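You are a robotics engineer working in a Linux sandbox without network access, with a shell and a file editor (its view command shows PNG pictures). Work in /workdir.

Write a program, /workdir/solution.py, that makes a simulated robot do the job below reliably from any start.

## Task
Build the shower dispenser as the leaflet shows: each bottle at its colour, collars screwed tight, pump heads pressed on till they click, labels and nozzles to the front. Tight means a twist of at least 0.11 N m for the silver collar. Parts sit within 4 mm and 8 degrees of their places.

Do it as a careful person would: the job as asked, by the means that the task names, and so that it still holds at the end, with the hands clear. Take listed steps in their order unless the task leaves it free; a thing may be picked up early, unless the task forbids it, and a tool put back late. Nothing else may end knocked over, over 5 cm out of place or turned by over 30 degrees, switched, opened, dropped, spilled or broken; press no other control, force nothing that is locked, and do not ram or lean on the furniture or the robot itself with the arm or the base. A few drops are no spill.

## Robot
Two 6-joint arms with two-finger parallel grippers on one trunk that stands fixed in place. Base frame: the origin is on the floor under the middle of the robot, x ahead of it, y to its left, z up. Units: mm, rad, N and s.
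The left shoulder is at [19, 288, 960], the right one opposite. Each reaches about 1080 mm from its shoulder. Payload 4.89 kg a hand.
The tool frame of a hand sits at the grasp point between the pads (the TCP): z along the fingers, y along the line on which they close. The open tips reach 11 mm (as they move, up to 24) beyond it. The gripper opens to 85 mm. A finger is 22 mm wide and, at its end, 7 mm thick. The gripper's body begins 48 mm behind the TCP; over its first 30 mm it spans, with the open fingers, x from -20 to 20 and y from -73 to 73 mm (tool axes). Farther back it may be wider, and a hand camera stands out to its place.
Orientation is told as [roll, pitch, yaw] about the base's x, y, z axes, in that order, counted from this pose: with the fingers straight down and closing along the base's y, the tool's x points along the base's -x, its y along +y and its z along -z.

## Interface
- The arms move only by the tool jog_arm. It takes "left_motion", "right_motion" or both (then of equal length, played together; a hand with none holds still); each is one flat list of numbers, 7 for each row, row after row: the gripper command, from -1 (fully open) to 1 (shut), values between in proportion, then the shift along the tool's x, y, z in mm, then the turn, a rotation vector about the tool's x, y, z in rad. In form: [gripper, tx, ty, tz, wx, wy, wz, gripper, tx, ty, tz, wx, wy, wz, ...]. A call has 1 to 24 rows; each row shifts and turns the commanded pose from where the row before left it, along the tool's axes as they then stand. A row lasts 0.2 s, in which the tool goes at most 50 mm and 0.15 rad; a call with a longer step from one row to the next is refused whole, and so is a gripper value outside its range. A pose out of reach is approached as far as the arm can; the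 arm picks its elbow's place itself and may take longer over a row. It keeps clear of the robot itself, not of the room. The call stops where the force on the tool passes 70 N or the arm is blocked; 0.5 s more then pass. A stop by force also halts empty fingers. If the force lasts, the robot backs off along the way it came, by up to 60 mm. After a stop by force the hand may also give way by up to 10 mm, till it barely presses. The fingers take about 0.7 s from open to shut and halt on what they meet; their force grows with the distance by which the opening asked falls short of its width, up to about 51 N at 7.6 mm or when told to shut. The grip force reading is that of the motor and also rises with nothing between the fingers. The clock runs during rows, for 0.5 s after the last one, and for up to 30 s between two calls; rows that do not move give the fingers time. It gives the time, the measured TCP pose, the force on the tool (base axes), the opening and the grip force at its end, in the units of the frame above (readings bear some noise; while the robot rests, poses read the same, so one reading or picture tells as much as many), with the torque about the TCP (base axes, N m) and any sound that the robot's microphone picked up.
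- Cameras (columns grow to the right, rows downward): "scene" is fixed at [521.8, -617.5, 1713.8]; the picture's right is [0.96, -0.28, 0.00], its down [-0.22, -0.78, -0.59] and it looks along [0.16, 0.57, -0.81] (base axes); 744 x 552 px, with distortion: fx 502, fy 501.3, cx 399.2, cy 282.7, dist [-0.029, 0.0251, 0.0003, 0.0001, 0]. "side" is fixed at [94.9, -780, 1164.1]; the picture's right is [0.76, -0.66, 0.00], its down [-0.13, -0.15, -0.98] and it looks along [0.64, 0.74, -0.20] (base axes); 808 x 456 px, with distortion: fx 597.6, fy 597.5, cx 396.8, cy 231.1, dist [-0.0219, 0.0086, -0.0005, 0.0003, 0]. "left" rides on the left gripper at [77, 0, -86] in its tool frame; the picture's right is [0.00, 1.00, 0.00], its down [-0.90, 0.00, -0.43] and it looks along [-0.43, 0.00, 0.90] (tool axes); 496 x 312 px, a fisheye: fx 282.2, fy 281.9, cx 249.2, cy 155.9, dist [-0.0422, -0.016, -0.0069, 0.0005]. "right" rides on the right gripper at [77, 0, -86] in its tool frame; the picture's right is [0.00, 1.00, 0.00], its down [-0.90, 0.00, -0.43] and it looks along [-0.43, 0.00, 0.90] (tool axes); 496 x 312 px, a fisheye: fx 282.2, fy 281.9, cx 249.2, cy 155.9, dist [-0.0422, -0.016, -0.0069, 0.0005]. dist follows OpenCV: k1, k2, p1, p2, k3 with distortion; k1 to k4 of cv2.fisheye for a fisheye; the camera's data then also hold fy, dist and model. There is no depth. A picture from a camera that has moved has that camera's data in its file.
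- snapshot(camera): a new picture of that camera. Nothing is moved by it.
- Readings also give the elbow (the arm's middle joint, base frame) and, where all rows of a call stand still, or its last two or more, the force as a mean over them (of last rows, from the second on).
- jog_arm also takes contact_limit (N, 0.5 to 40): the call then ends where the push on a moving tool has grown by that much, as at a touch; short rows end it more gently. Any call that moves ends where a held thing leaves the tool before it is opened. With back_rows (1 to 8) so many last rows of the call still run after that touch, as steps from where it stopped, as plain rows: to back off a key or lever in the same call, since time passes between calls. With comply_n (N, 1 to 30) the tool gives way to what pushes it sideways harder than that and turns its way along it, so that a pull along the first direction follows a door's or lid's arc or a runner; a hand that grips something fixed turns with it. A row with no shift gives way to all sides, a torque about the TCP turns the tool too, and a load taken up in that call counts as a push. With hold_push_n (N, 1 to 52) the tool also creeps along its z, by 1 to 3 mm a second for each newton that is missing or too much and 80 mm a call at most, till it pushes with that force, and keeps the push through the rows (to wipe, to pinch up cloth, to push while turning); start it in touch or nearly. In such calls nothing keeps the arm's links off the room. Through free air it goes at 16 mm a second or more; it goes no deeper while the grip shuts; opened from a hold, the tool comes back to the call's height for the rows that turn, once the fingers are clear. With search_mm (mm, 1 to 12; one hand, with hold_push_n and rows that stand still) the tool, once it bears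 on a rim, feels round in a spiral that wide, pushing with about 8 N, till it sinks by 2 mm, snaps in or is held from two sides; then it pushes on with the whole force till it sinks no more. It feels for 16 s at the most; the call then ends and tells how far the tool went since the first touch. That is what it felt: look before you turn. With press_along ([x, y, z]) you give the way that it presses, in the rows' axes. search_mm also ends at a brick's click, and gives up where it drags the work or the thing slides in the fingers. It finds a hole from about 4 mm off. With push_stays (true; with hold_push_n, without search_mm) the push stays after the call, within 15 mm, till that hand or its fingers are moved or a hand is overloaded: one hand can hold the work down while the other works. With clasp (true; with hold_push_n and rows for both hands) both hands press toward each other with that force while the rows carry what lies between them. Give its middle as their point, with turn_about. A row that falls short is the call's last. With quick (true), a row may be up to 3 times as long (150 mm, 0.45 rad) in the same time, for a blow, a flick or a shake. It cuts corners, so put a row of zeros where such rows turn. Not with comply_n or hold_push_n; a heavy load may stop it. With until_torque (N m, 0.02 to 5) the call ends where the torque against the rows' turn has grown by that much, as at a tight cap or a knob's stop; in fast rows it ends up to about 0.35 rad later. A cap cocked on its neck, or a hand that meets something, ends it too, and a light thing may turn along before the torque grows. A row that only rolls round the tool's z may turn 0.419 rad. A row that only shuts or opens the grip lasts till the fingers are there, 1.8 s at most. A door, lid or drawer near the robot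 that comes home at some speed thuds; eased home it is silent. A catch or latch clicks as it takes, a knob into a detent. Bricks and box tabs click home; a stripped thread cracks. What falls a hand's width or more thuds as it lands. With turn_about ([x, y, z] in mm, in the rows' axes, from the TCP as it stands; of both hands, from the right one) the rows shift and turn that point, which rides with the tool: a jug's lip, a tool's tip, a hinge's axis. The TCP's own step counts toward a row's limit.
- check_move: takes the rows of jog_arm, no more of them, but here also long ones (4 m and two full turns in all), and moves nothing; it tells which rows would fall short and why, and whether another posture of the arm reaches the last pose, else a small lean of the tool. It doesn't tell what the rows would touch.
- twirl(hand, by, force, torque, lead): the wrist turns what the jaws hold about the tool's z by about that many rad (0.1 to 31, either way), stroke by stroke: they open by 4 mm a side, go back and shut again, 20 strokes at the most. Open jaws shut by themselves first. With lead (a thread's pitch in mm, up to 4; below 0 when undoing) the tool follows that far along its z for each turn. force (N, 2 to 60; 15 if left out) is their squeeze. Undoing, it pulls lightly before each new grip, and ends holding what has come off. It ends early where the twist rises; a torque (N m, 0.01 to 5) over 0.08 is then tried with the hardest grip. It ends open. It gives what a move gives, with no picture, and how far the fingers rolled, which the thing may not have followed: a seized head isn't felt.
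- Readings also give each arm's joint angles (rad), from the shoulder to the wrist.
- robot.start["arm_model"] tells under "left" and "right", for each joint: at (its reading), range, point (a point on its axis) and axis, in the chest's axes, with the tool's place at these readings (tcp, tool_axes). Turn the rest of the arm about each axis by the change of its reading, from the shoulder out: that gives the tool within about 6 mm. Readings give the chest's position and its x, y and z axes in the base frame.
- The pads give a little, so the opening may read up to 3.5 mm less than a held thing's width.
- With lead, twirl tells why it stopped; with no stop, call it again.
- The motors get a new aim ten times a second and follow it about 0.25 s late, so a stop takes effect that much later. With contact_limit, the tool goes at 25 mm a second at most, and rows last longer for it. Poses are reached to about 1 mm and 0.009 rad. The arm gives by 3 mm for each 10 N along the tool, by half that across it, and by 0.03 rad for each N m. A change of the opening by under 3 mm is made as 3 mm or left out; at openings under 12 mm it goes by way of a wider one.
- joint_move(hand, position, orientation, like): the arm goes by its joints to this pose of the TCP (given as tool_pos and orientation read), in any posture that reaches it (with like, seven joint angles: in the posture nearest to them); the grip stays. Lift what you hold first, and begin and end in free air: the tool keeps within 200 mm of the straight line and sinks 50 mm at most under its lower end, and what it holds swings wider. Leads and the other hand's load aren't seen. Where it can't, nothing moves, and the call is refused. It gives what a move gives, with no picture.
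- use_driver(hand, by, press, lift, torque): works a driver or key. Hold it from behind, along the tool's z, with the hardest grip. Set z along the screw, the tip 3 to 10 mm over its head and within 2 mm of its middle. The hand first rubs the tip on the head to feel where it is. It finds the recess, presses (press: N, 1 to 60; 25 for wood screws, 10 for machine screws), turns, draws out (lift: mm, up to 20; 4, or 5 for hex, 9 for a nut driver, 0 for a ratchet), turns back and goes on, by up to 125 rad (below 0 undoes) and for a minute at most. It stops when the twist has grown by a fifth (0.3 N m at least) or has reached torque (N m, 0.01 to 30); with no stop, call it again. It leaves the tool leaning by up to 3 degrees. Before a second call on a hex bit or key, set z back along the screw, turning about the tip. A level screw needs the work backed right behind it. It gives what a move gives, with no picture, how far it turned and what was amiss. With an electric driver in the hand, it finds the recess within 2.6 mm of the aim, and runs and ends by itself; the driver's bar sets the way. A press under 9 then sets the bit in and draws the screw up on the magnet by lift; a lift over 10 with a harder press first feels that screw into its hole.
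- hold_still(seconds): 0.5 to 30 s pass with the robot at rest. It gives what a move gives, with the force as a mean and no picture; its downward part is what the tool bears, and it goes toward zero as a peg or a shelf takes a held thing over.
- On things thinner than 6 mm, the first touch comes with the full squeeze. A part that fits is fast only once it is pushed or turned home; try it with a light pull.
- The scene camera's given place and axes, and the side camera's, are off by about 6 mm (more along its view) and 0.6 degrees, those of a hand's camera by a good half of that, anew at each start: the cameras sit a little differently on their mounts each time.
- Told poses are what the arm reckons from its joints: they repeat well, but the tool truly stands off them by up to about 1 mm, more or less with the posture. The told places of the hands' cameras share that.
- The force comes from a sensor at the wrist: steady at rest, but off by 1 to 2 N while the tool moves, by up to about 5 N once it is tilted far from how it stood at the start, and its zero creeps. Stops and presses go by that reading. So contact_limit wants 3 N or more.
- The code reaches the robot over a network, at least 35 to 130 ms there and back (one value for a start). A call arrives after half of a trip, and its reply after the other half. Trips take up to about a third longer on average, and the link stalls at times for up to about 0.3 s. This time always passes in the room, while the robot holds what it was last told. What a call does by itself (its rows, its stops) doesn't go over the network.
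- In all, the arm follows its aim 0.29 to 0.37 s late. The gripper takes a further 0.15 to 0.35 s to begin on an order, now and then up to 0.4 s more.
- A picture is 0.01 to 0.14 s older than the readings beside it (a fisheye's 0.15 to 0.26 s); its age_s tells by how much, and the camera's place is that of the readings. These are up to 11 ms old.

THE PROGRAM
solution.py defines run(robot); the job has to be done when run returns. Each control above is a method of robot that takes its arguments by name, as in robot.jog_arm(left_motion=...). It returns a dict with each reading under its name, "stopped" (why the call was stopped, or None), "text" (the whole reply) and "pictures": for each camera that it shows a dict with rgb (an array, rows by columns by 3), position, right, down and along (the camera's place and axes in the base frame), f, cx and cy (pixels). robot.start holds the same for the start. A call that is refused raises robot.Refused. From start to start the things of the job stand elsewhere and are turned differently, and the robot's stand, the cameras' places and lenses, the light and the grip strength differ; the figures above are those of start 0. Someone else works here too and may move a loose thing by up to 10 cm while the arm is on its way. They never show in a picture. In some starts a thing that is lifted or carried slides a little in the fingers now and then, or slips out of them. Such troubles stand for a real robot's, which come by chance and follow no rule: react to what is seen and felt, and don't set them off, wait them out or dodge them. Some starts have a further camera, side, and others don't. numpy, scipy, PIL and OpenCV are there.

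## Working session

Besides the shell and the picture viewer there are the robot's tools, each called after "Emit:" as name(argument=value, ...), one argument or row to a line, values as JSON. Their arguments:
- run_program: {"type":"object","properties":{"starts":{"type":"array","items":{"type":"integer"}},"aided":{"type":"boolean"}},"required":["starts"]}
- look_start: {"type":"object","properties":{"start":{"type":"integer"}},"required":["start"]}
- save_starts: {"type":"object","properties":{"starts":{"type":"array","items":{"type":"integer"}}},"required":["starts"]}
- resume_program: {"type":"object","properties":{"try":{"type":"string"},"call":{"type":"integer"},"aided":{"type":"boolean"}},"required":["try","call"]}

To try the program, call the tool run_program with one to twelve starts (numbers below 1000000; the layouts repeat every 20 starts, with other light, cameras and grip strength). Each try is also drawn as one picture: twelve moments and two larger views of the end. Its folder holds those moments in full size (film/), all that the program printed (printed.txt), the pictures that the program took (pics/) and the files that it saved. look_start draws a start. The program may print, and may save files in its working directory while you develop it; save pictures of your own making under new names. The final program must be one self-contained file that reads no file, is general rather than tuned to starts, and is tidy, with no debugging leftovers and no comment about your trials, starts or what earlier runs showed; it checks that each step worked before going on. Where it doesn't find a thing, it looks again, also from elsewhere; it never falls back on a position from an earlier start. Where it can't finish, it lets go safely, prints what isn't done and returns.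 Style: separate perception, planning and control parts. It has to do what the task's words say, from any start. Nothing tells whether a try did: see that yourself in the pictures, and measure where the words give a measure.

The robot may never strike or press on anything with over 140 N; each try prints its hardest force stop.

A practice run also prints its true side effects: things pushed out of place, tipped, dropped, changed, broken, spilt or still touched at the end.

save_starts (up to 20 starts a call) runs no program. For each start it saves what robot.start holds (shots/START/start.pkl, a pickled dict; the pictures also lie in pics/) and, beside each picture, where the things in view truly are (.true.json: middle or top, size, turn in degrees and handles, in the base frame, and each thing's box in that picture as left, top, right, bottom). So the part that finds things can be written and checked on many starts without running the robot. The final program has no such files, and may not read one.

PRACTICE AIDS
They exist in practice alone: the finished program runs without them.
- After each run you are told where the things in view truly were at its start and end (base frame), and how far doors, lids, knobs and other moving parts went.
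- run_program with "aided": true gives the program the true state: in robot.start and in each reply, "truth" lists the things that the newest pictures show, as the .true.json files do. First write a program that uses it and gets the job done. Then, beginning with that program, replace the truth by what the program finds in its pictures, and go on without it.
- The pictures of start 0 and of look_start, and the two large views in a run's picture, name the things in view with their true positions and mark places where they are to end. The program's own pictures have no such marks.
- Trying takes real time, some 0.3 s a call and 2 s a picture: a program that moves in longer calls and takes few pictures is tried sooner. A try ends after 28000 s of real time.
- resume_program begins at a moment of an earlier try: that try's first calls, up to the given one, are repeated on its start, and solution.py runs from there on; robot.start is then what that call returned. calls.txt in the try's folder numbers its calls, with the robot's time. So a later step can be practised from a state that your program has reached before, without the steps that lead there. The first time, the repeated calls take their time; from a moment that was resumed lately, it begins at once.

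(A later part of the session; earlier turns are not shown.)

```bash
cd /workdir && cat build.sh && wc -l src/* dev/*.py
```

```text
#!/bin/sh
# ./build.sh [dev [extra files]] -> solution.py
cd /workdir; cat src/[1-5]*.py > solution.py
if [ "$1" = dev ]; then shift; cat dev/harness.py "$@" >> solution.py; fi
python -c "import ast;ast.parse(open('solution.py').read())" && wc -l solution.py
   339 src/1_geometry.py
   406 src/2_perception.py
   357 src/3_planning.py
   278 src/4_control.py
   419 src/5_job.py
    62 dev/cal.py
    30 dev/droplab.py
    29 dev/e1.py
    69 dev/e2.py
    29 dev/e3.py
   110 dev/e4.py
    36 dev/fallen.py
    76 dev/harness.py
    47 dev/lib.py
    16 dev/mont.py
    42 dev/off.py
    19 dev/plan.py
    16 dev/slides.py
    16 dev/sum.py
  1540 dev/v1_solution.py
  3936 total
```

```bash
cd /workdir && cat src/1_geometry.py
```

```text
"""Assembles the three-bottle shower dispenser with two arms and their hand cameras.

Lengths are in mm, angles in rad, forces in N. A pose is a 4 x 4 matrix in the base frame.
A part's frame sits in the middle of its foot, with z up and its front toward -y.
"""
from collections import namedtuple
from functools import lru_cache, partial
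from itertools import combinations, permutations, product

import cv2
import numpy as np
from scipy.optimize import least_squares
from scipy.spatial import ConvexHull
from scipy.spatial.transform import Rotation


class Trouble(Exception):
    """A step could not be done."""


# ======================================================================================
# Geometry
# ======================================================================================

EX, EY, EZ = np.eye(3)
FINGERS_DOWN = np.diag([-1.0, 1.0, -1.0, 1.0])


def wrap(angle):
    return (angle + np.pi) % (2 * np.pi) - np.pi


def unit(vectors):
    return vectors / (np.linalg.norm(vectors, axis=-1, keepdims=True) + 1e-12)


def frame(position=(0, 0, 0), turn=(0, 0, 0)):
    """The pose at a position, turned by a rotation vector."""
    pose = np.eye(4)
    pose[:3, :3] = Rotation.from_rotvec(turn).as_matrix()
    pose[:3, 3] = position
    return pose


def upright(x, y, z, yaw=0.0):
    return frame((x, y, z), yaw * EZ)


def tool_pose(position, yaw=0.0, pitch=0.0):
    """A tool pose: fingers down, leaning by pitch toward the heading yaw."""
    return frame(position, yaw * EZ) @ frame(turn=-pitch * EY) @ FINGERS_DOWN


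def place(pose, points):
    return np.asarray(points, float) @ pose[:3, :3].T + pose[:3, 3]


def inverse(pose):
    return np.linalg.inv(pose)


def shifted(pose, shift):
    return frame(shift) @ pose


def at_height(pose, z):
    return shifted(pose, (z - pose[2, 3]) * EZ)


def heading(pose):
    """Yaw of a part; of a tool, the yaw that tool_pose takes."""
    return np.arctan2(-pose[0, 1], pose[1, 1])


def levelled(pose):
    return upright(*pose[:3, 3], heading(pose))


def centred_on(pose, other):
    """The pose shifted on the level till it stands right over the other."""
    return shifted(pose, (other - pose)[:3, 3] * (1, 1, 0))


def tilt(pose):
    return np.arccos(np.clip(pose[2, 2], -1, 1))


def lean(tool):
    """The angle between a tool's fingers and straight down."""
    return np.pi - tilt(tool)


def backed(tool, distance):
    return tool @ frame(-distance * EZ)


def turn_between(a, b):
    """The rotation vector, in the axes of a, that takes a to b."""
    return Rotation.from_matrix(a[:3, :3].T @ b[:3, :3]).as_rotvec()


def apart(a, b):
    """Level distance between two poses."""
    return np.linalg.norm(a[:2, 3] - b[:2, 3])


def outline(half_x, half_y, radius, centre=(0, 0), spacing=2.0):
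    """Evenly spaced points, anticlockwise, round a rectangle with rounded corners."""
    arcs = []
    for quarter, (sx, sy) in enumerate(((1, 1), (-1, 1), (-1, -1), (1, -1))):
        a = (quarter + np.linspace(0, 1, 13)) * np.pi / 2
        arcs.append(np.c_[sx * (half_x - radius) + radius * np.cos(a),
                          sy * (half_y - radius) + radius * np.sin(a)])
    path = np.vstack(arcs + [arcs[0][:1]])
    run = np.r_[0, np.cumsum(np.linalg.norm(np.diff(path, axis=0), axis=1))]
    at = np.linspace(0, run[-1], max(24, int(run[-1] / spacing)), endpoint=False)
    return np.c_[np.interp(at, run, path[:, 0]), np.interp(at, run, path[:, 1])] + centre


def circle(radius, centre=(0, 0)):
    return outline(radius, radius, radius, centre, spacing=1.5)


class Rim:
    """A level closed edge, facing up or down. Round a hole, the material lies outside of it."""

    def __init__(self, ring, z, hole=False, down=False):
        self.ring, self.z, self.down = ring, z, down
        self.points = np.c_[ring, np.full(len(ring), float(z))]
        self.along = unit(np.roll(self.points, -1, 0) - np.roll(self.points, 1, 0))
        self.outward = np.cross(self.along, EZ) * (-1 if hole else 1)

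    def edges(self, eye):
        """Its points with their directions along and outward; none if it faces away from eye."""
        count = len(self.points) if (eye[2] < self.z) == self.down else 0
        return self.points[:count], self.along[:count], self.outward[:count]


class Solid:
    """The convex hull of some points."""

    def __init__(self, points):
        self.points = np.asarray(points, float)
        self.centre = self.points.mean(0)
        self.planes = np.unique(ConvexHull(self.points).equations.round(3), axis=0)

    def distance(self, origin, rays):
        """How far each ray runs before it enters; infinite where it misses."""
        speed = rays @ self.planes[:, :3].T
        crossing = -(self.planes[:, :3] @ origin + self.planes[:, 3]) / np.where(speed == 0, 1e-9, speed)
        enters = np.where(speed < 0, crossing, 0).max(1)
        leaves = np.where(speed >= 0, crossing, np.inf).min(1)
        return np.where(enters < leaves, enters, np.inf)

    def gap(self, points):
        """About how far each point lies outside; below zero inside."""
        return (points @ self.planes[:, :3].T + self.planes[:, 3]).max(1)


class Prism(Solid):
    """An outline drawn up from one height to another."""

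    def __init__(self, ring, low, high):
        self.low, self.high = Rim(ring, low), Rim(ring, high)
        super().__init__(np.vstack([self.low.points, self.high.points]))
        self.skin = np.vstack([Rim(ring, z).points[::2] for z in np.linspace(low, high, 2 + int((high - low) / 15))])

    def contours(self, eye):
        """Points and directions of the edges that may bound it as seen from eye."""
        ring = self.low.ring
        facing = np.sum((eye - self.low.points) * self.low.outward, axis=1) > 0
        points, along = [self.low.points, self.high.points], [self.low.along, self.high.along]
        heights = np.arange(self.low.z + 1, self.high.z, 2.0)
        for i in np.flatnonzero(facing != np.roll(facing, 1)):
            points.append(np.c_[np.tile((ring[i - 1] + ring[i]) / 2, (len(heights), 1)), heights])
            along.append(np.tile(EZ, (len(heights), 1)))
        return np.vstack(points), np.vstack(along)


def hit_distance(solids, pose, origin, rays):
    """How far each ray runs before it meets one of the solids at this pose."""
    origin, rays = place(inverse(pose), origin), rays @ pose[:3, :3]
    return np.min([solid.distance(origin, rays) for solid in solids], axis=0)


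class Silhouette:
    """The boundary of some prisms against what lies behind them."""

    def __init__(self, prisms):
        self.prisms = prisms

    def edges(self, eye):
        """Its points as seen from eye, with their directions along and outward."""
        pieces = []
        for prism in self.prisms:
            points, along = prism.contours(eye)
            outward = unit(np.cross(points - eye, along))
            outward *= np.sign(np.sum(outward * (points - prism.centre), axis=1))[:, None]
            bounds = np.isinf(hit_distance(self.prisms, np.eye(4), eye, unit(points + 0.4 * outward - eye)))
            pieces.append((points[bounds], along[bounds], outward[bounds]))
        return tuple(np.vstack(piece) for piece in zip(*pieces))


# ======================================================================================
# The gripper
# ======================================================================================

FULLY_OPEN = 85.0
PALM = [Prism(circle(38), -150, -75), Prism(circle(46), -290, -150), Prism(outline(32, 20, 4, (66, 0)), -125, -72)]


def tip_reach(opening):
    """How far the finger tips stand beyond the TCP; they swing on 57 mm links."""
    return 57.0 * np.sqrt(1 - (opening / 114.0 - 0.096) ** 2) - 32.7


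@lru_cache(maxsize=None)
def finger_solids(opening):
    """Both fingers in the tool frame, at a whole number of mm of opening."""
    half, tip = opening / 2, tip_reach(opening)
    pad = [(x, half + y, z) for x in (-11.5, 11.5) for y, z in ((0, tip), (7.5, tip), (0, tip - 40), (16, tip - 24))]
    link = [(x * w, half + y, tip - z) for x in (-1, 1)
            for w, y, z in ((14, 6, 17), (14, 18, 24), (19, 36, 42), (19, 3, 42), (20, 75 - half, 70), (20, -half, 70))]
    return [Solid(np.array(points) * (1, side, 1)) for side in (-1, 1) for points in (pad, link)]


# ======================================================================================
# The parts: their sizes and looks
# ======================================================================================

# What sets a thing off in a picture. mix: weights of red, green and blue for each channel;
# signed: the thing is higher in it than what surrounds it; floor: values under this share
# of the brightness are cut off; strong: the contrast per pixel of a clear edge.
Cue = namedtuple("Cue", "mix signed floor strong")

BRIGHT = Cue(((1 / 3, 1 / 3, 1 / 3),), True, None, 0.04)
FAINT = BRIGHT._replace(strong=0.03)
BLACK = Cue(((-0.15, -0.15, -0.15), (-1, 0, 1)), True, None, 0.06)
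WOOD = Cue(((1, 0, -1),), True, None, 0.05)
NOT_WOOD = Cue(((-1, 0, 1),), True, None, 0.05)
ANY_EDGE = Cue(((1 / 3, 1 / 3, 1 / 3), (1, 0, -1), (-0.5, 1, -0.5)), False, None, 0.08)
COLOURS = {"green": Cue(((-1, 1, 0),), True, 0.0, 0.1),
           "purple": Cue(((0, -1, 1),), True, 0.0, 0.1),
           "orange": Cue(((1, -0.85, -0.5),), True, 0.08, 0.1)}

PITCH = 60.0
BOARD_HEIGHT, CADDY_HEIGHT, POCKET_FLOOR = 8.0, 38.0, 10.0
SHOULDER, NECK_TOP = 85.0, 106.0
PLATE_THICKNESS, RAIL_HEIGHT, RAIL_ROW = 5.0, 9.0, -50.0
PUMP_FLANGE, PUMP_TOP = 90.5, 114.5
COLLAR_HEIGHT, HEAD_HEIGHT = 18.0, 20.0
HOLDER_TOP, PUMP_IN_HOLDER = 80.0, 10.5
BOARD_COLUMNS, HOLDER_ROW, COLLAR_ROW, HEAD_ROW = (-80.0, 0.0, 80.0), 62.0, 5.0, -55.0
THREAD_LEAD, THREAD_ANGLE = 2.65, 18.6
COLLAR_SEAT, HEAD_SEAT, HEAD_TRAVEL = 93.0, 120.0, 8.0  # the seats count from the bottle's foot

# solids: its body. marks: pairs of edges and the cue that shows them. top: the marks by which
# the next part is aimed at it. period: the turn after which it looks the same, 0 if it is round.
# width: between the pads. hold: how high above its foot the finger tips take it. grips: the
# tool's headings against its own, each with a cost. strays: how it may lie away from its place.
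# pinch: where, and how wide, it is taken when it has fallen.
Kind = namedtuple("Kind", "name solids marks top period width hold grips strays pinch",
                  defaults=((), np.pi, 0.0, 0.0, ((0.0, 0), (np.pi, 0)), (), None))
Look = namedtuple("Look", "turn period marks")
Pinch = namedtuple("Pinch", "point width")

_board = [Prism(outline(135, 85, 1, spacing=6), 0, BOARD_HEIGHT)]
_stands = [Prism(circle(radius, (x, row)), BOARD_HEIGHT, top) for x in BOARD_COLUMNS
           for radius, row, top in ((7.3, HOLDER_ROW, HOLDER_TOP), (8.5, COLLAR_ROW, 12), (3.5, HEAD_ROW, 12))]
_rails = [Prism(outline(2.5, 22, 1, (x, RAIL_ROW)), BOARD_HEIGHT, BOARD_HEIGHT + RAIL_HEIGHT) for x in (-30, 30)]
_caddy = [Prism(outline(97.5, 36, 1, spacing=4), 0, CADDY_HEIGHT)]
_pockets = [Rim(outline(23.7, 23.7, 8, (k * PITCH, 0), 3), CADDY_HEIGHT, hole=True) for k in (-1, 0, 1)]
_bottle = [Prism(outline(21.9, 21.9, 7), 3, SHOULDER - 2), Prism(circle(10), SHOULDER - 2, NECK_TOP)]
_mouth = (Rim(circle(8), NECK_TOP, hole=True), BRIGHT)
_plate = [Prism(outline(90, 20, 0.5, spacing=3), 0, PLATE_THICKNESS)]
_plate_holes = [Rim(circle(12, (k * PITCH, 0)), PLATE_THICKNESS, hole=True) for k in (-1, 0, 1)]
_pump = [Prism(circle(2.3), 0, 68), Prism(circle(6.4), 68, PUMP_FLANGE),
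         Prism(circle(10.4), PUMP_FLANGE, PUMP_FLANGE + 2), Prism(circle(6), PUMP_FLANGE + 2, PUMP_TOP - 10),
         Prism(circle(4.5), PUMP_TOP - 10, PUMP_TOP)]
_collar = [Prism(circle(15.8), 0, COLLAR_HEIGHT - 0.5)]
_collar_top = [Rim(circle(15.2), COLLAR_HEIGHT), Rim(circle(6.6), COLLAR_HEIGHT, hole=True)]
_head = [Prism(circle(10.3), 0, 10), Prism(circle(11.3), 10, HEAD_HEIGHT - 1.5),
         Prism(outline(3.5, 13.5, 1, (0, -21), 1.5), 13, 19)]
_collar_foot = [Rim(circle(15.6), 0, down=True), Rim(circle(12.3), 0, hole=True, down=True)]
_head_marks = [(Silhouette(_head), BLACK), (Rim(circle(4.8), 0, hole=True, down=True), FAINT)]
_quarter, _full = np.pi / 2, 2 * np.pi


def _marks(edges, cue):
    return [(edge, cue) for edge in edges]


def _bottle_kind(colour):
    marks = [(Silhouette(_bottle), COLOURS[colour]), _mouth]
    return Kind(colour + " bottle", _bottle, marks, [_mouth], period=_quarter, width=45.0, hold=62.0,
                strays=[Look(_quarter * EX, _full, marks[:1])], pinch=Pinch((0, 0, 55), 45.0))


BOARD = Kind("board", [], [(Silhouette(_board), WOOD)])
BOTTLE_BOARD, PUMP_BOARD = BOARD._replace(solids=_rails), BOARD._replace(solids=_stands)
CADDY = Kind("caddy", _caddy, _marks([_caddy[0].high] + _pockets, BRIGHT), width=72.0, hold=14.5)
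BOTTLES = {colour: _bottle_kind(colour) for colour in COLOURS}
PLATE = Kind("lock plate", _plate, _marks([Silhouette(_plate)] + _plate_holes, ANY_EDGE), width=40.0, hold=-1.4)
PUMP = Kind("pump", _pump, [], [(Silhouette(_pump[2:]), BRIGHT)], period=0, width=12.0, hold=95.0,
            grips=[(_quarter, 0)], strays=[Look(1.49 * EX, _full, [(Silhouette(_pump), BRIGHT)])],
            pinch=Pinch((0, 0, 101), 12.0))
COLLAR = Kind("collar", _collar, _marks(_collar_top, NOT_WOOD), _marks(_collar_top, ANY_EDGE), period=0,
              width=32.0, hold=2.7, grips=[(_quarter, 0)],
              strays=[Look(0 * EX, 0, _marks(_collar_top, ANY_EDGE)), Look(np.pi * EX, 0, _marks(_collar_foot, ANY_EDGE)),
                      Look(_quarter * EX, _full, _marks([Silhouette(_collar), *_collar_top, *_collar_foot], ANY_EDGE))],
              pinch=Pinch((0, 0, 9), 32.0))
HEAD = Kind("pump head", _head, _head_marks, period=_full, width=22.6, hold=3.0,
            grips=[(side * _quarter + skew, 10 * abs(skew) + 4 * (side < 0))
                   for side in (1, -1) for skew in (0, -0.25, 0.25, -0.5, 0.5)],
            strays=[Look(turn * EY, _full, _head_marks) for turn in (np.pi, _quarter, -_quarter)],
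            pinch=Pinch((0, -11.6, 16), 45.8))


def skin(kind, pose):
    """Points all over a part."""
    return place(pose, np.vstack([solid.skin for solid in kind.solids]))


def middle(kind, pose):
    points = skin(kind, pose)
    return (points.min(0) + points.max(0)) / 2


def resting(kind, pose, surface):
    """The pose moved up or down till the part lies on the surface."""
    if tilt(pose) < 1e-6:
        return at_height(pose, surface)
    return shifted(pose, (surface - skin(kind, pose)[:, 2].min()) * EZ)


def gap_to(solids, pose, points):
    """About how far each point lies outside of the solids at this pose; below zero inside."""
    points = place(inverse(pose), points)
    return np.min([solid.gap(points) for solid in solids], axis=0)
```

```bash
cd /workdir && cat src/2_perception.py
```

```text
# ======================================================================================
# Perception: cameras
# ======================================================================================

class Camera:
    """A fisheye hand camera: its lens, its mount on the tool and its colour cast."""

    def __init__(self, picture, tool):
        self.focal = np.array([picture["f"], picture["fy"]])
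        self.centre = np.array([picture["cx"], picture["cy"]])
        self.bend = np.r_[np.asarray(picture["dist"])[3::-1], 1.0]
        told = frame(picture["position"])
        axes = np.array([picture["right"], picture["down"], picture["along"]]).T
        told[:3, :3] = Rotation.from_matrix(axes).as_matrix()
        self.told_mount = self.mount = inverse(tool) @ told
        self.gains = np.ones(3, np.float32)

    def correct_mount(self, error):
        self.mount = self.told_mount @ frame(error[:3], error[3:6])

    def pixels(self, points):
        off_axis = np.hypot(points[..., 0], points[..., 1]) + 1e-9
        angle = np.minimum(np.arctan2(off_axis, points[..., 2]), 1.35)
        radius = angle * np.polyval(self.bend, angle ** 2)
        return points[..., :2] * (radius / off_axis)[..., None] * self.focal + self.centre

    def rays(self, pixels):
        flat = (pixels - self.centre) / self.focal
        radius = angle = np.linalg.norm(flat, axis=-1) + 1e-9
        for _ in range(8):
            angle = radius / np.polyval(self.bend, angle ** 2)
        return np.concatenate([flat * (np.sin(angle) / radius)[..., None], np.cos(angle)[..., None]], -1)


def sample(image, pixels):
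    """The image's values at an array of pixel positions."""
    at = np.asarray(pixels, np.float32).reshape(len(pixels), -1, 2)
    values = cv2.remap(image, at[..., 0], at[..., 1], cv2.INTER_LINEAR, borderMode=cv2.BORDER_REPLICATE)
    return values.reshape(np.shape(pixels)[:-1] + image.shape[2:])


def blur(image, sigma):
    return cv2.GaussianBlur(image, (0, 0), sigma).reshape(image.shape)


class View:
    """One picture of a hand camera, with the tool pose and finger opening that go with it."""

    def __init__(self, camera, rgb, tool, opening, held=None):
        self.camera, self.raw, self.tool, self.opening = camera, rgb, tool, opening
        self.blockers = [(finger_solids(int(round(max(opening, 0)))), tool)] + ([held] if held else [])
        self._clear, self._slopes = None, {}

    def unladen(self):
        """The same view, with the held part not counted as being in the way."""
        return View(self.camera, self.raw, self.tool, self.opening)

    @property
    def pose(self):
        return self.tool @ self.camera.mount

    @property
    def eye(self):
        return self.pose[:3, 3]

    @property
    def rgb(self):
        return self.raw.astype(np.float32) * self.camera.gains

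    def project(self, points):
        return self.camera.pixels(place(inverse(self.pose), points))

    def rays(self, pixels):
        return self.camera.rays(pixels) @ self.pose[:3, :3].T

    def on_level(self, pixels, z):
        rays = self.rays(pixels)
        return self.eye + rays * ((z - self.eye[2]) / rays[..., 2])[..., None]

    def in_picture(self, pixels, margin=5):
        height, width = self.raw.shape[:2]
        inside = np.all((pixels > margin) & (pixels < (width - 1 - margin, height - 1 - margin)), axis=-1)
        return inside & (np.linalg.norm(pixels - self.camera.centre, axis=-1) < 0.94 * self.camera.focal[0])

    def free_run(self, rays, blockers=()):
        """How far each ray runs before it meets the hand or one of the blockers."""
        return np.min([hit_distance(*blocker, self.eye, rays) for blocker in self.blockers + list(blockers)], axis=0)

    def clear(self, points):
        """Which points of the room are in the picture and not behind the hand."""
        if self._clear is None:
            height, width = self.raw.shape[:2]
            coarse = np.stack(np.meshgrid(np.arange(0, width, 4.0), np.arange(0, height, 4.0)), -1)
            free = np.isinf(self.free_run(self.rays(coarse.reshape(-1, 2))))
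            self._clear = cv2.erode(free.reshape(coarse.shape[:2]).astype(np.float32), np.ones((3, 3)))
        pixels = self.project(points)
        return self.in_picture(pixels) & (sample(self._clear, pixels / 4) > 0.9)

    def slopes(self, cue):
        """The cue's slopes along the columns and rows, as a share of the brightness there."""
        if cue not in self._slopes:
            self._slopes[cue] = contrast_slopes(self.rgb, cue, 0.8)
        return self._slopes[cue]


def level_grid(centre, half, step, z):
    """Points on a level; x grows with the rows and y with the columns."""
    x, y = np.meshgrid(centre[0] + np.arange(-half[0], half[0] + step / 2, step),
                       centre[1] + np.arange(-half[1], half[1] + step / 2, step), indexing="ij")
    return np.stack([x, y, np.full_like(x, z)], -1)


def top_view(view, grid):
    """The picture laid out on a grid, and where that holds anything."""
    return sample(view.rgb, view.project(grid)), view.clear(grid)


# ======================================================================================
# Perception: the counter's height and the cameras' mounts, from the grain of the stone
# ======================================================================================

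def grain(view, grid):
    rgb, seen = top_view(view, grid)
    light = np.log(rgb.mean(-1) + 20)
    return np.clip(blur(light, 1.0) - blur(light, 4.0), -0.12, 0.12) * seen, seen


def match_grain(views, grid, slack, half=14):
    """Patches that two views share, as rows of (view, view, pixel in the first, pixel in the second)."""
    def peak(before, top, after):
        return (before - after) / (2 * (before - 2 * top + after) - 1e-9)

    maps, matches, wide = [grain(view, grid) for view in views], [], half + slack
    for i, (first, seen_first) in enumerate(maps):
        for j, (second, seen_second) in enumerate(maps[:i]):
            shared = cv2.erode((seen_first & seen_second).astype(np.uint8), np.ones((2 * wide + 1,) * 2), borderValue=0)
            for row, col in 2 * half * np.argwhere(shared[::2 * half, ::2 * half]):
                patch = first[row - half:row + half + 1, col - half:col + half + 1]
                if np.median(np.abs(patch)) < 0.01:
                    continue
                score = cv2.matchTemplate(second[row - wide:row + wide + 1, col - wide:col + wide + 1], patch,
                                          cv2.TM_CCOEFF_NORMED)
                r, c = np.unravel_index(score.argmax(), score.shape)
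                if score[r, c] > 0.6 and 0 < min(r, c) and max(r, c) < 2 * slack:
                    shift = (r - slack + peak(*score[r - 1:r + 2, c]), c - slack + peak(*score[r, c - 1:c + 2]), 0)
                    matches.append([i, j, *views[i].project(grid[row, col]), *views[j].project(grid[row, col] + shift)])
    return np.array(matches).reshape(-1, 6)


def calibrate(views, centre, counter):
    """Sets the mount and colour gains of the views' camera; gives the counter's height, or None."""
    camera, state = views[0].camera, np.r_[np.zeros(6), counter]

    def misfit(guess):
        camera.correct_mount(guess)
        gaps = np.zeros((len(matches), 3))
        for index, view in enumerate(views):
            first, second = matches[:, 0] == index, matches[:, 1] == index
            gaps[first] += view.on_level(matches[first, 2:4], guess[6])
            gaps[second] -= view.on_level(matches[second, 4:6], guess[6])
        return np.r_[gaps[:, :2].ravel(), guess[:3] / 30, guess[3:6] * 10]

    camera.correct_mount(state)
    for slack, scales in ((18, (4, 1.5, 0.4)), (5, (1, 0.4)), (3, (0.3,))):
        matches = match_grain(views, level_grid(centre, (200, 220), 1.0, state[6]), slack)
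        if len(matches) < 40:
            return None
        for scale in scales:
            state = least_squares(misfit, state, loss="cauchy", f_scale=scale, x_scale=[1, 1, 1] + [0.005] * 3 + [1]).x
        spread = np.median(np.abs(misfit(state)))
    stone = np.vstack([sample(blur(view.raw.astype(np.float32), 3), matches[matches[:, 0] == index, 2:4])
                       for index, view in enumerate(views) if np.any(matches[:, 0] == index)])
    camera.gains = np.median(stone.mean(1, keepdims=True) / stone, axis=0).astype(np.float32)
    return state[6] if spread < 0.6 else None


# ======================================================================================
# Perception: fitting a shape to the edges in pictures
# ======================================================================================

Fit = namedtuple("Fit", "pose support edges")


def cue_values(rgb, cue):
    values = rgb @ np.array(cue.mix, np.float32).T
    return values if cue.floor is None else np.maximum(values - cue.floor * rgb.mean(-1, keepdims=True), 0)


def contrast_slopes(rgb, cue, sigma):
    values, light = blur(cue_values(rgb, cue), sigma), blur(rgb.mean(-1, keepdims=True), 3.0) + 15
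    return np.gradient(values, axis=1) / light, np.gradient(values, axis=0) / light


def visible_edges(view, edges, pose, blockers=()):
    """The edge points that the view can show, and their outward directions in the picture."""
    eye = place(inverse(pose), view.eye)
    points, along, outward = edges.edges(eye)
    pixels = view.project(place(pose, points))
    normals = unit(view.project(place(pose, points + 0.1 * along)) - pixels)[:, ::-1] * (1, -1)
    normals *= np.sign(np.sum(normals * (view.project(place(pose, points + 0.1 * outward)) - pixels), axis=1))[:, None]
    rays = view.rays(np.vstack([pixels - 3 * normals, pixels + 3 * normals]))
    free = view.free_run(rays, blockers).reshape(2, -1).min(0) > np.linalg.norm(points - eye, axis=1) - 4
    keep = view.in_picture(pixels) & free
    return points[keep], normals[keep]


def edge_profiles(view, cue, pixels, normals, offsets):
    """How strong an edge lies at each offset along each normal, in units of a clear edge."""
    across = normals[:, ::-1] * (1, -1)
    at = (pixels[:, None, None] + offsets[None, :, None, None] * normals[:, None, None]
          + np.array([-1.5, 0, 1.5])[None, None, :, None] * across[:, None, None])
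    by_column, by_row = (sample(slope, at).mean(2) for slope in view.slopes(cue))
    fall = -(by_column * normals[:, :1, None] + by_row * normals[:, 1:, None])
    return np.linalg.norm(np.maximum(fall, 0) if cue.signed else fall, axis=-1) / cue.strong


def freedoms(shifts=(), turns=(), about=(0, 0, 0)):
    """Ways in which a pose may be off, each as long as its likely size, and the point it turns about."""
    ways = [np.r_[shift, 0, 0, 0] for shift in shifts] + [np.r_[0, 0, 0, turn] for turn in turns]
    return np.array(ways).T, np.asarray(about, float)


SLIDES = freedoms([10 * EX, 10 * EY])
SLIDES_AND_TURNS = freedoms([10 * EX, 10 * EY], [0.3 * EZ])


def fit_marks(views, marks, pose, free=SLIDES_AND_TURNS, reach=4.0, blockers=()):
    """Moves a pose, by up to about reach, till the marks lie on the edges in the pictures.

    The fit's support is the share of the marks' visible points that found their edge.
    """
    ways, about = free
    pivot = place(pose, about)

    def moved(amounts):
        twist = ways @ amounts[:-1]
        return frame(pivot + twist[:3], twist[3:]) @ frame(-pivot) @ pose

    state = np.zeros(ways.shape[1] + 1)  # the last entry is how much wider blur makes the thing look
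    steps = 0.01 * np.eye(len(state))
    scale = max(view.camera.focal[0] / np.linalg.norm(view.eye - pivot) for view in views)
    for radius in (max(reach * scale, 3), max(reach * scale / 2, 3), 3):
        offsets = np.arange(-np.ceil(radius) - 1, np.ceil(radius) + 1.1, 0.5)
        profiles, effects = [], []
        for view, (edges, cue) in product(views, marks):
            points, normals = visible_edges(view, edges, moved(state), blockers)
            if len(points):
                pixels = view.project(place(moved(state), points))
                profiles.append(edge_profiles(view, cue, pixels, normals, offsets))
                effects.append(np.c_[np.transpose([
                    np.sum((view.project(place(moved(state + step), points)) - pixels) * normals, axis=1) / 0.01
                    for step in steps[:-1]]), np.full(len(points), 0.15)])
        if sum(map(len, profiles)) < 12:
            return Fit(pose, 0.0, 0)
        state, agree = settle_on_edges(np.vstack(profiles), offsets, np.vstack(effects), state, radius)
    return Fit(moved(state), agree.mean(), len(agree))


def settle_on_edges(profiles, offsets, effects, state, radius):
    """Lets every edge point pull toward a peak of its profile, ever more narrowly."""
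    before, middle, after = profiles[:, :-2], profiles[:, 1:-1], profiles[:, 2:]
    strength = np.where((middle >= before) & (middle > after), middle / (middle + 0.7), 0)
    peaks = offsets[1:-1] + 0.25 * (before - after) / np.minimum(before - 2 * middle + after, -1e-6)
    rows, start = np.arange(len(profiles)), state * np.r_[np.ones(len(state) - 1), 0]
    for sigma in np.geomspace(radius / 1.5, 0.7, 7):
        expected = effects @ (state - start)
        pull = strength * np.exp(-0.5 * ((peaks - expected[:, None]) / sigma) ** 2)
        best = pull.argmax(1)
        weight = pull[rows, best]
        state = np.linalg.solve((effects.T * weight) @ effects + np.eye(len(state)),
                                (effects.T * weight) @ (peaks[rows, best] + effects @ start))
    return state, np.minimum(weight / 0.5, 1)


# ======================================================================================
# Perception: searching for things, and reading tags and labels
# ======================================================================================

def edge_map(views, cue, grid):
    """The edges on a level as complex numbers, at twice their angle if the cue has no sign."""
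    total, sightings = 0, 0
    for view in views:
        rgb, seen = top_view(view, grid)
        by_column, by_row = contrast_slopes(rgb, cue, 1.0)
        slope = np.sum((by_row + 1j * by_column) ** (1 if cue.signed else 2), axis=-1)
        size = np.abs(slope) ** (1 if cue.signed else 0.5)
        total = total + seen * slope / (np.abs(slope) + 1e-9) * size / (size + cue.strong)
        sightings = sightings + seen
    total = total / np.maximum(sightings, 1)
    return blur(np.stack([total.real, total.imag], -1).astype(np.float32), 0.8)


def plan_layers(marks, rest):
    """The marks as seen from straight above, in layers of (cue, height, points, inward directions)."""
    eye, layers = place(inverse(rest), 1e4 * EZ), []
    for edges, cue in marks:
        points, _, outward = edges.edges(eye)
        points, inward = place(rest, points), -outward @ rest[:3, :3].T
        bands = np.round((points[:, 2] - points[:, 2].min(initial=1e4)) / 25)
        for band in np.unique(bands):
            inside = bands == band
            layers.append((cue, points[inside, 2].mean(), points[inside] @ (1, 1j, 0), inward[inside] @ (1, 1j, 0)))
    return layers


def bare_stone(views, grid):
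    """From 0 to 1, how well two views agree on the grain at each point: there nothing stands."""
    maps, agreement = [grain(view, grid) for view in views], np.zeros(grid.shape[:2], np.float32)
    for (first, _), (second, _) in combinations(maps, 2):
        shared = blur(first * second, 4.0) / np.sqrt((blur(first ** 2, 4.0) + 2e-5) * (blur(second ** 2, 4.0) + 2e-5))
        agreement = np.maximum(agreement, shared)
    unseen = sum(seen.astype(int) for _, seen in maps) < 2
    return np.maximum(np.clip((agreement - 0.3) / 0.4, 0, 1), unseen).astype(np.float32)


def rough_places(views, marks, rest, period, centre, half, count, ground=None):
    """The poses near centre, turned from rest about the vertical, where the marks best match the pictures.

    If the height of the ground is given, places where the bare stone shows are left out.
    """
    layers = plan_layers(marks, rest)
    radius = max(np.abs(points).max() for _, _, points, _ in layers)
    step = np.clip(radius / 40, 1.5, 4)
    size, yaws = int(radius / step) + 2, np.arange(0, period or 1e-6, 2.5 * step / radius)
    scores, maps = 0, {}
    for cue, z, points, inward in layers:
        grid = level_grid(centre, np.add(half, radius), step, round(z))
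        if (cue, round(z)) not in maps:
            maps[cue, round(z)] = edge_map(views, cue, grid)
        layer_scores = []
        for turn in np.exp(1j * yaws):
            stencil, cells = np.zeros((2 * size + 1,) * 2, complex), np.round(points * turn / step) + size * (1 + 1j)
            np.add.at(stencil, (cells.real.astype(int), cells.imag.astype(int)), (inward * turn) ** (1 if cue.signed else 2))
            layer_scores.append(sum(cv2.filter2D(maps[cue, round(z)][..., i], -1, part, borderType=cv2.BORDER_CONSTANT)
                                    for i, part in enumerate((stencil.real, stencil.imag))))
        scores = scores + np.array(layer_scores)
    score, best_yaw, poses = scores.max(0), scores.argmax(0), []
    if ground is not None:
        bare = blur(bare_stone(views, level_grid(centre, np.add(half, radius), 1.0, ground)), 3.0)
        score *= 1 - cv2.resize(bare, score.shape[::-1])
    for _ in range(count):
        row, col = np.unravel_index(score.argmax(), score.shape)
        poses.append(upright(*grid[row, col, :2], 0, yaws[best_yaw[row, col]]) @ rest)
        cv2.circle(score, (int(col), int(row)), max(size // 2, 3), -1e9, -1)
    return poses


def find_board(views, centre, half, heights):
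    """The wooden board near centre; its known size tells on which of the heights it lies."""
    free = freedoms([10 * EX, 10 * EY, 20 * EZ], [0.3 * EZ])
    fits = [fit_marks(views, BOARD.marks, pose, free, reach=14)
            for z in heights for pose in rough_places(views, BOARD.marks, upright(0, 0, z), np.pi, centre, half, 1)]
    best = fit_marks(views, BOARD.marks, max(fits, key=lambda fit: fit.support * np.sqrt(fit.edges)).pose, free)
    facing_robot = best.pose @ upright(0, 0, 0, np.pi * (best.pose[0, 1] < 0))
    return facing_robot if best.support > 0.55 else None


def colouring(view, cue, points):
    """From 0 to 1, how clearly each point shows the cue's colour."""
    rgb = sample(view.rgb, view.project(points))
    return np.clip(cue_values(rgb, cue)[..., 0] / (rgb.mean(-1) + 15) / (2 * cue.strong), 0, 1)


def front_patch(view, pose, xs, y, zs, blockers=()):
    """Points on a part's front that the view shows, and how many pixels they stand for."""
    points = place(pose, [(x, y, z) for x in np.linspace(*xs, 7) for z in np.linspace(*zs, 7)])
    distance, rays = np.linalg.norm(points - view.eye, axis=1), unit(points - view.eye)
    facing = rays @ pose[:3, 1]
    seen = (facing > 0.12) & view.clear(points) & (view.free_run(rays, blockers) > distance)
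    pixels = np.ptp(xs) * np.ptp(zs) * np.mean(seen * facing * (view.camera.focal[0] / distance) ** 2)
    return points[seen], pixels


def read_tags(views, caddy):
    """The colours of the tags on the caddy's front, from its -x end on; None if it shows none."""
    shown, weight = np.zeros((3, len(COLOURS))), np.full((3, 1), 1e-6)
    for view, pocket in product(views, range(3)):
        middle = (pocket - 1) * PITCH
        points, pixels = front_patch(view, caddy, (middle - 20, middle + 20), -36, (12, 28))
        if pixels > 0:
            shown[pocket] += [pixels * colouring(view, cue, points).mean() for cue in COLOURS.values()]
            weight[pocket] += pixels
    shown /= weight
    order = max(permutations(range(len(COLOURS))), key=lambda colours: shown[range(3), colours].sum())
    return [list(COLOURS)[i] for i in order] if np.sort(shown[range(3), order])[1] > 0.3 else None


def face_label(views, kind, pose, blockers):
    """The bottle's pose turned so that its label is its front; None if the views don't tell."""
    cue, faces, paleness = kind.marks[0][1], [pose @ upright(0, 0, 0, k * np.pi / 2) for k in range(4)], {}
    for index, face in enumerate(faces):
        label, weight = 0.0, 0.0
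        for view in views:
            points, pixels = front_patch(view, face, (-11, 11), -22.5, (45, 70), blockers)
            if pixels > 0:
                label, weight = label + pixels * (1 - colouring(view, cue, points).mean()), weight + pixels
        if weight > 90:
            paleness[index] = label / weight
    palest = max(paleness, key=paleness.get, default=None)
    if palest is not None and paleness[palest] > 0.6:
        return faces[palest]
    if len(paleness) == 3 and paleness[palest] < 0.35:
        return faces[6 - sum(paleness)]
    return None
```

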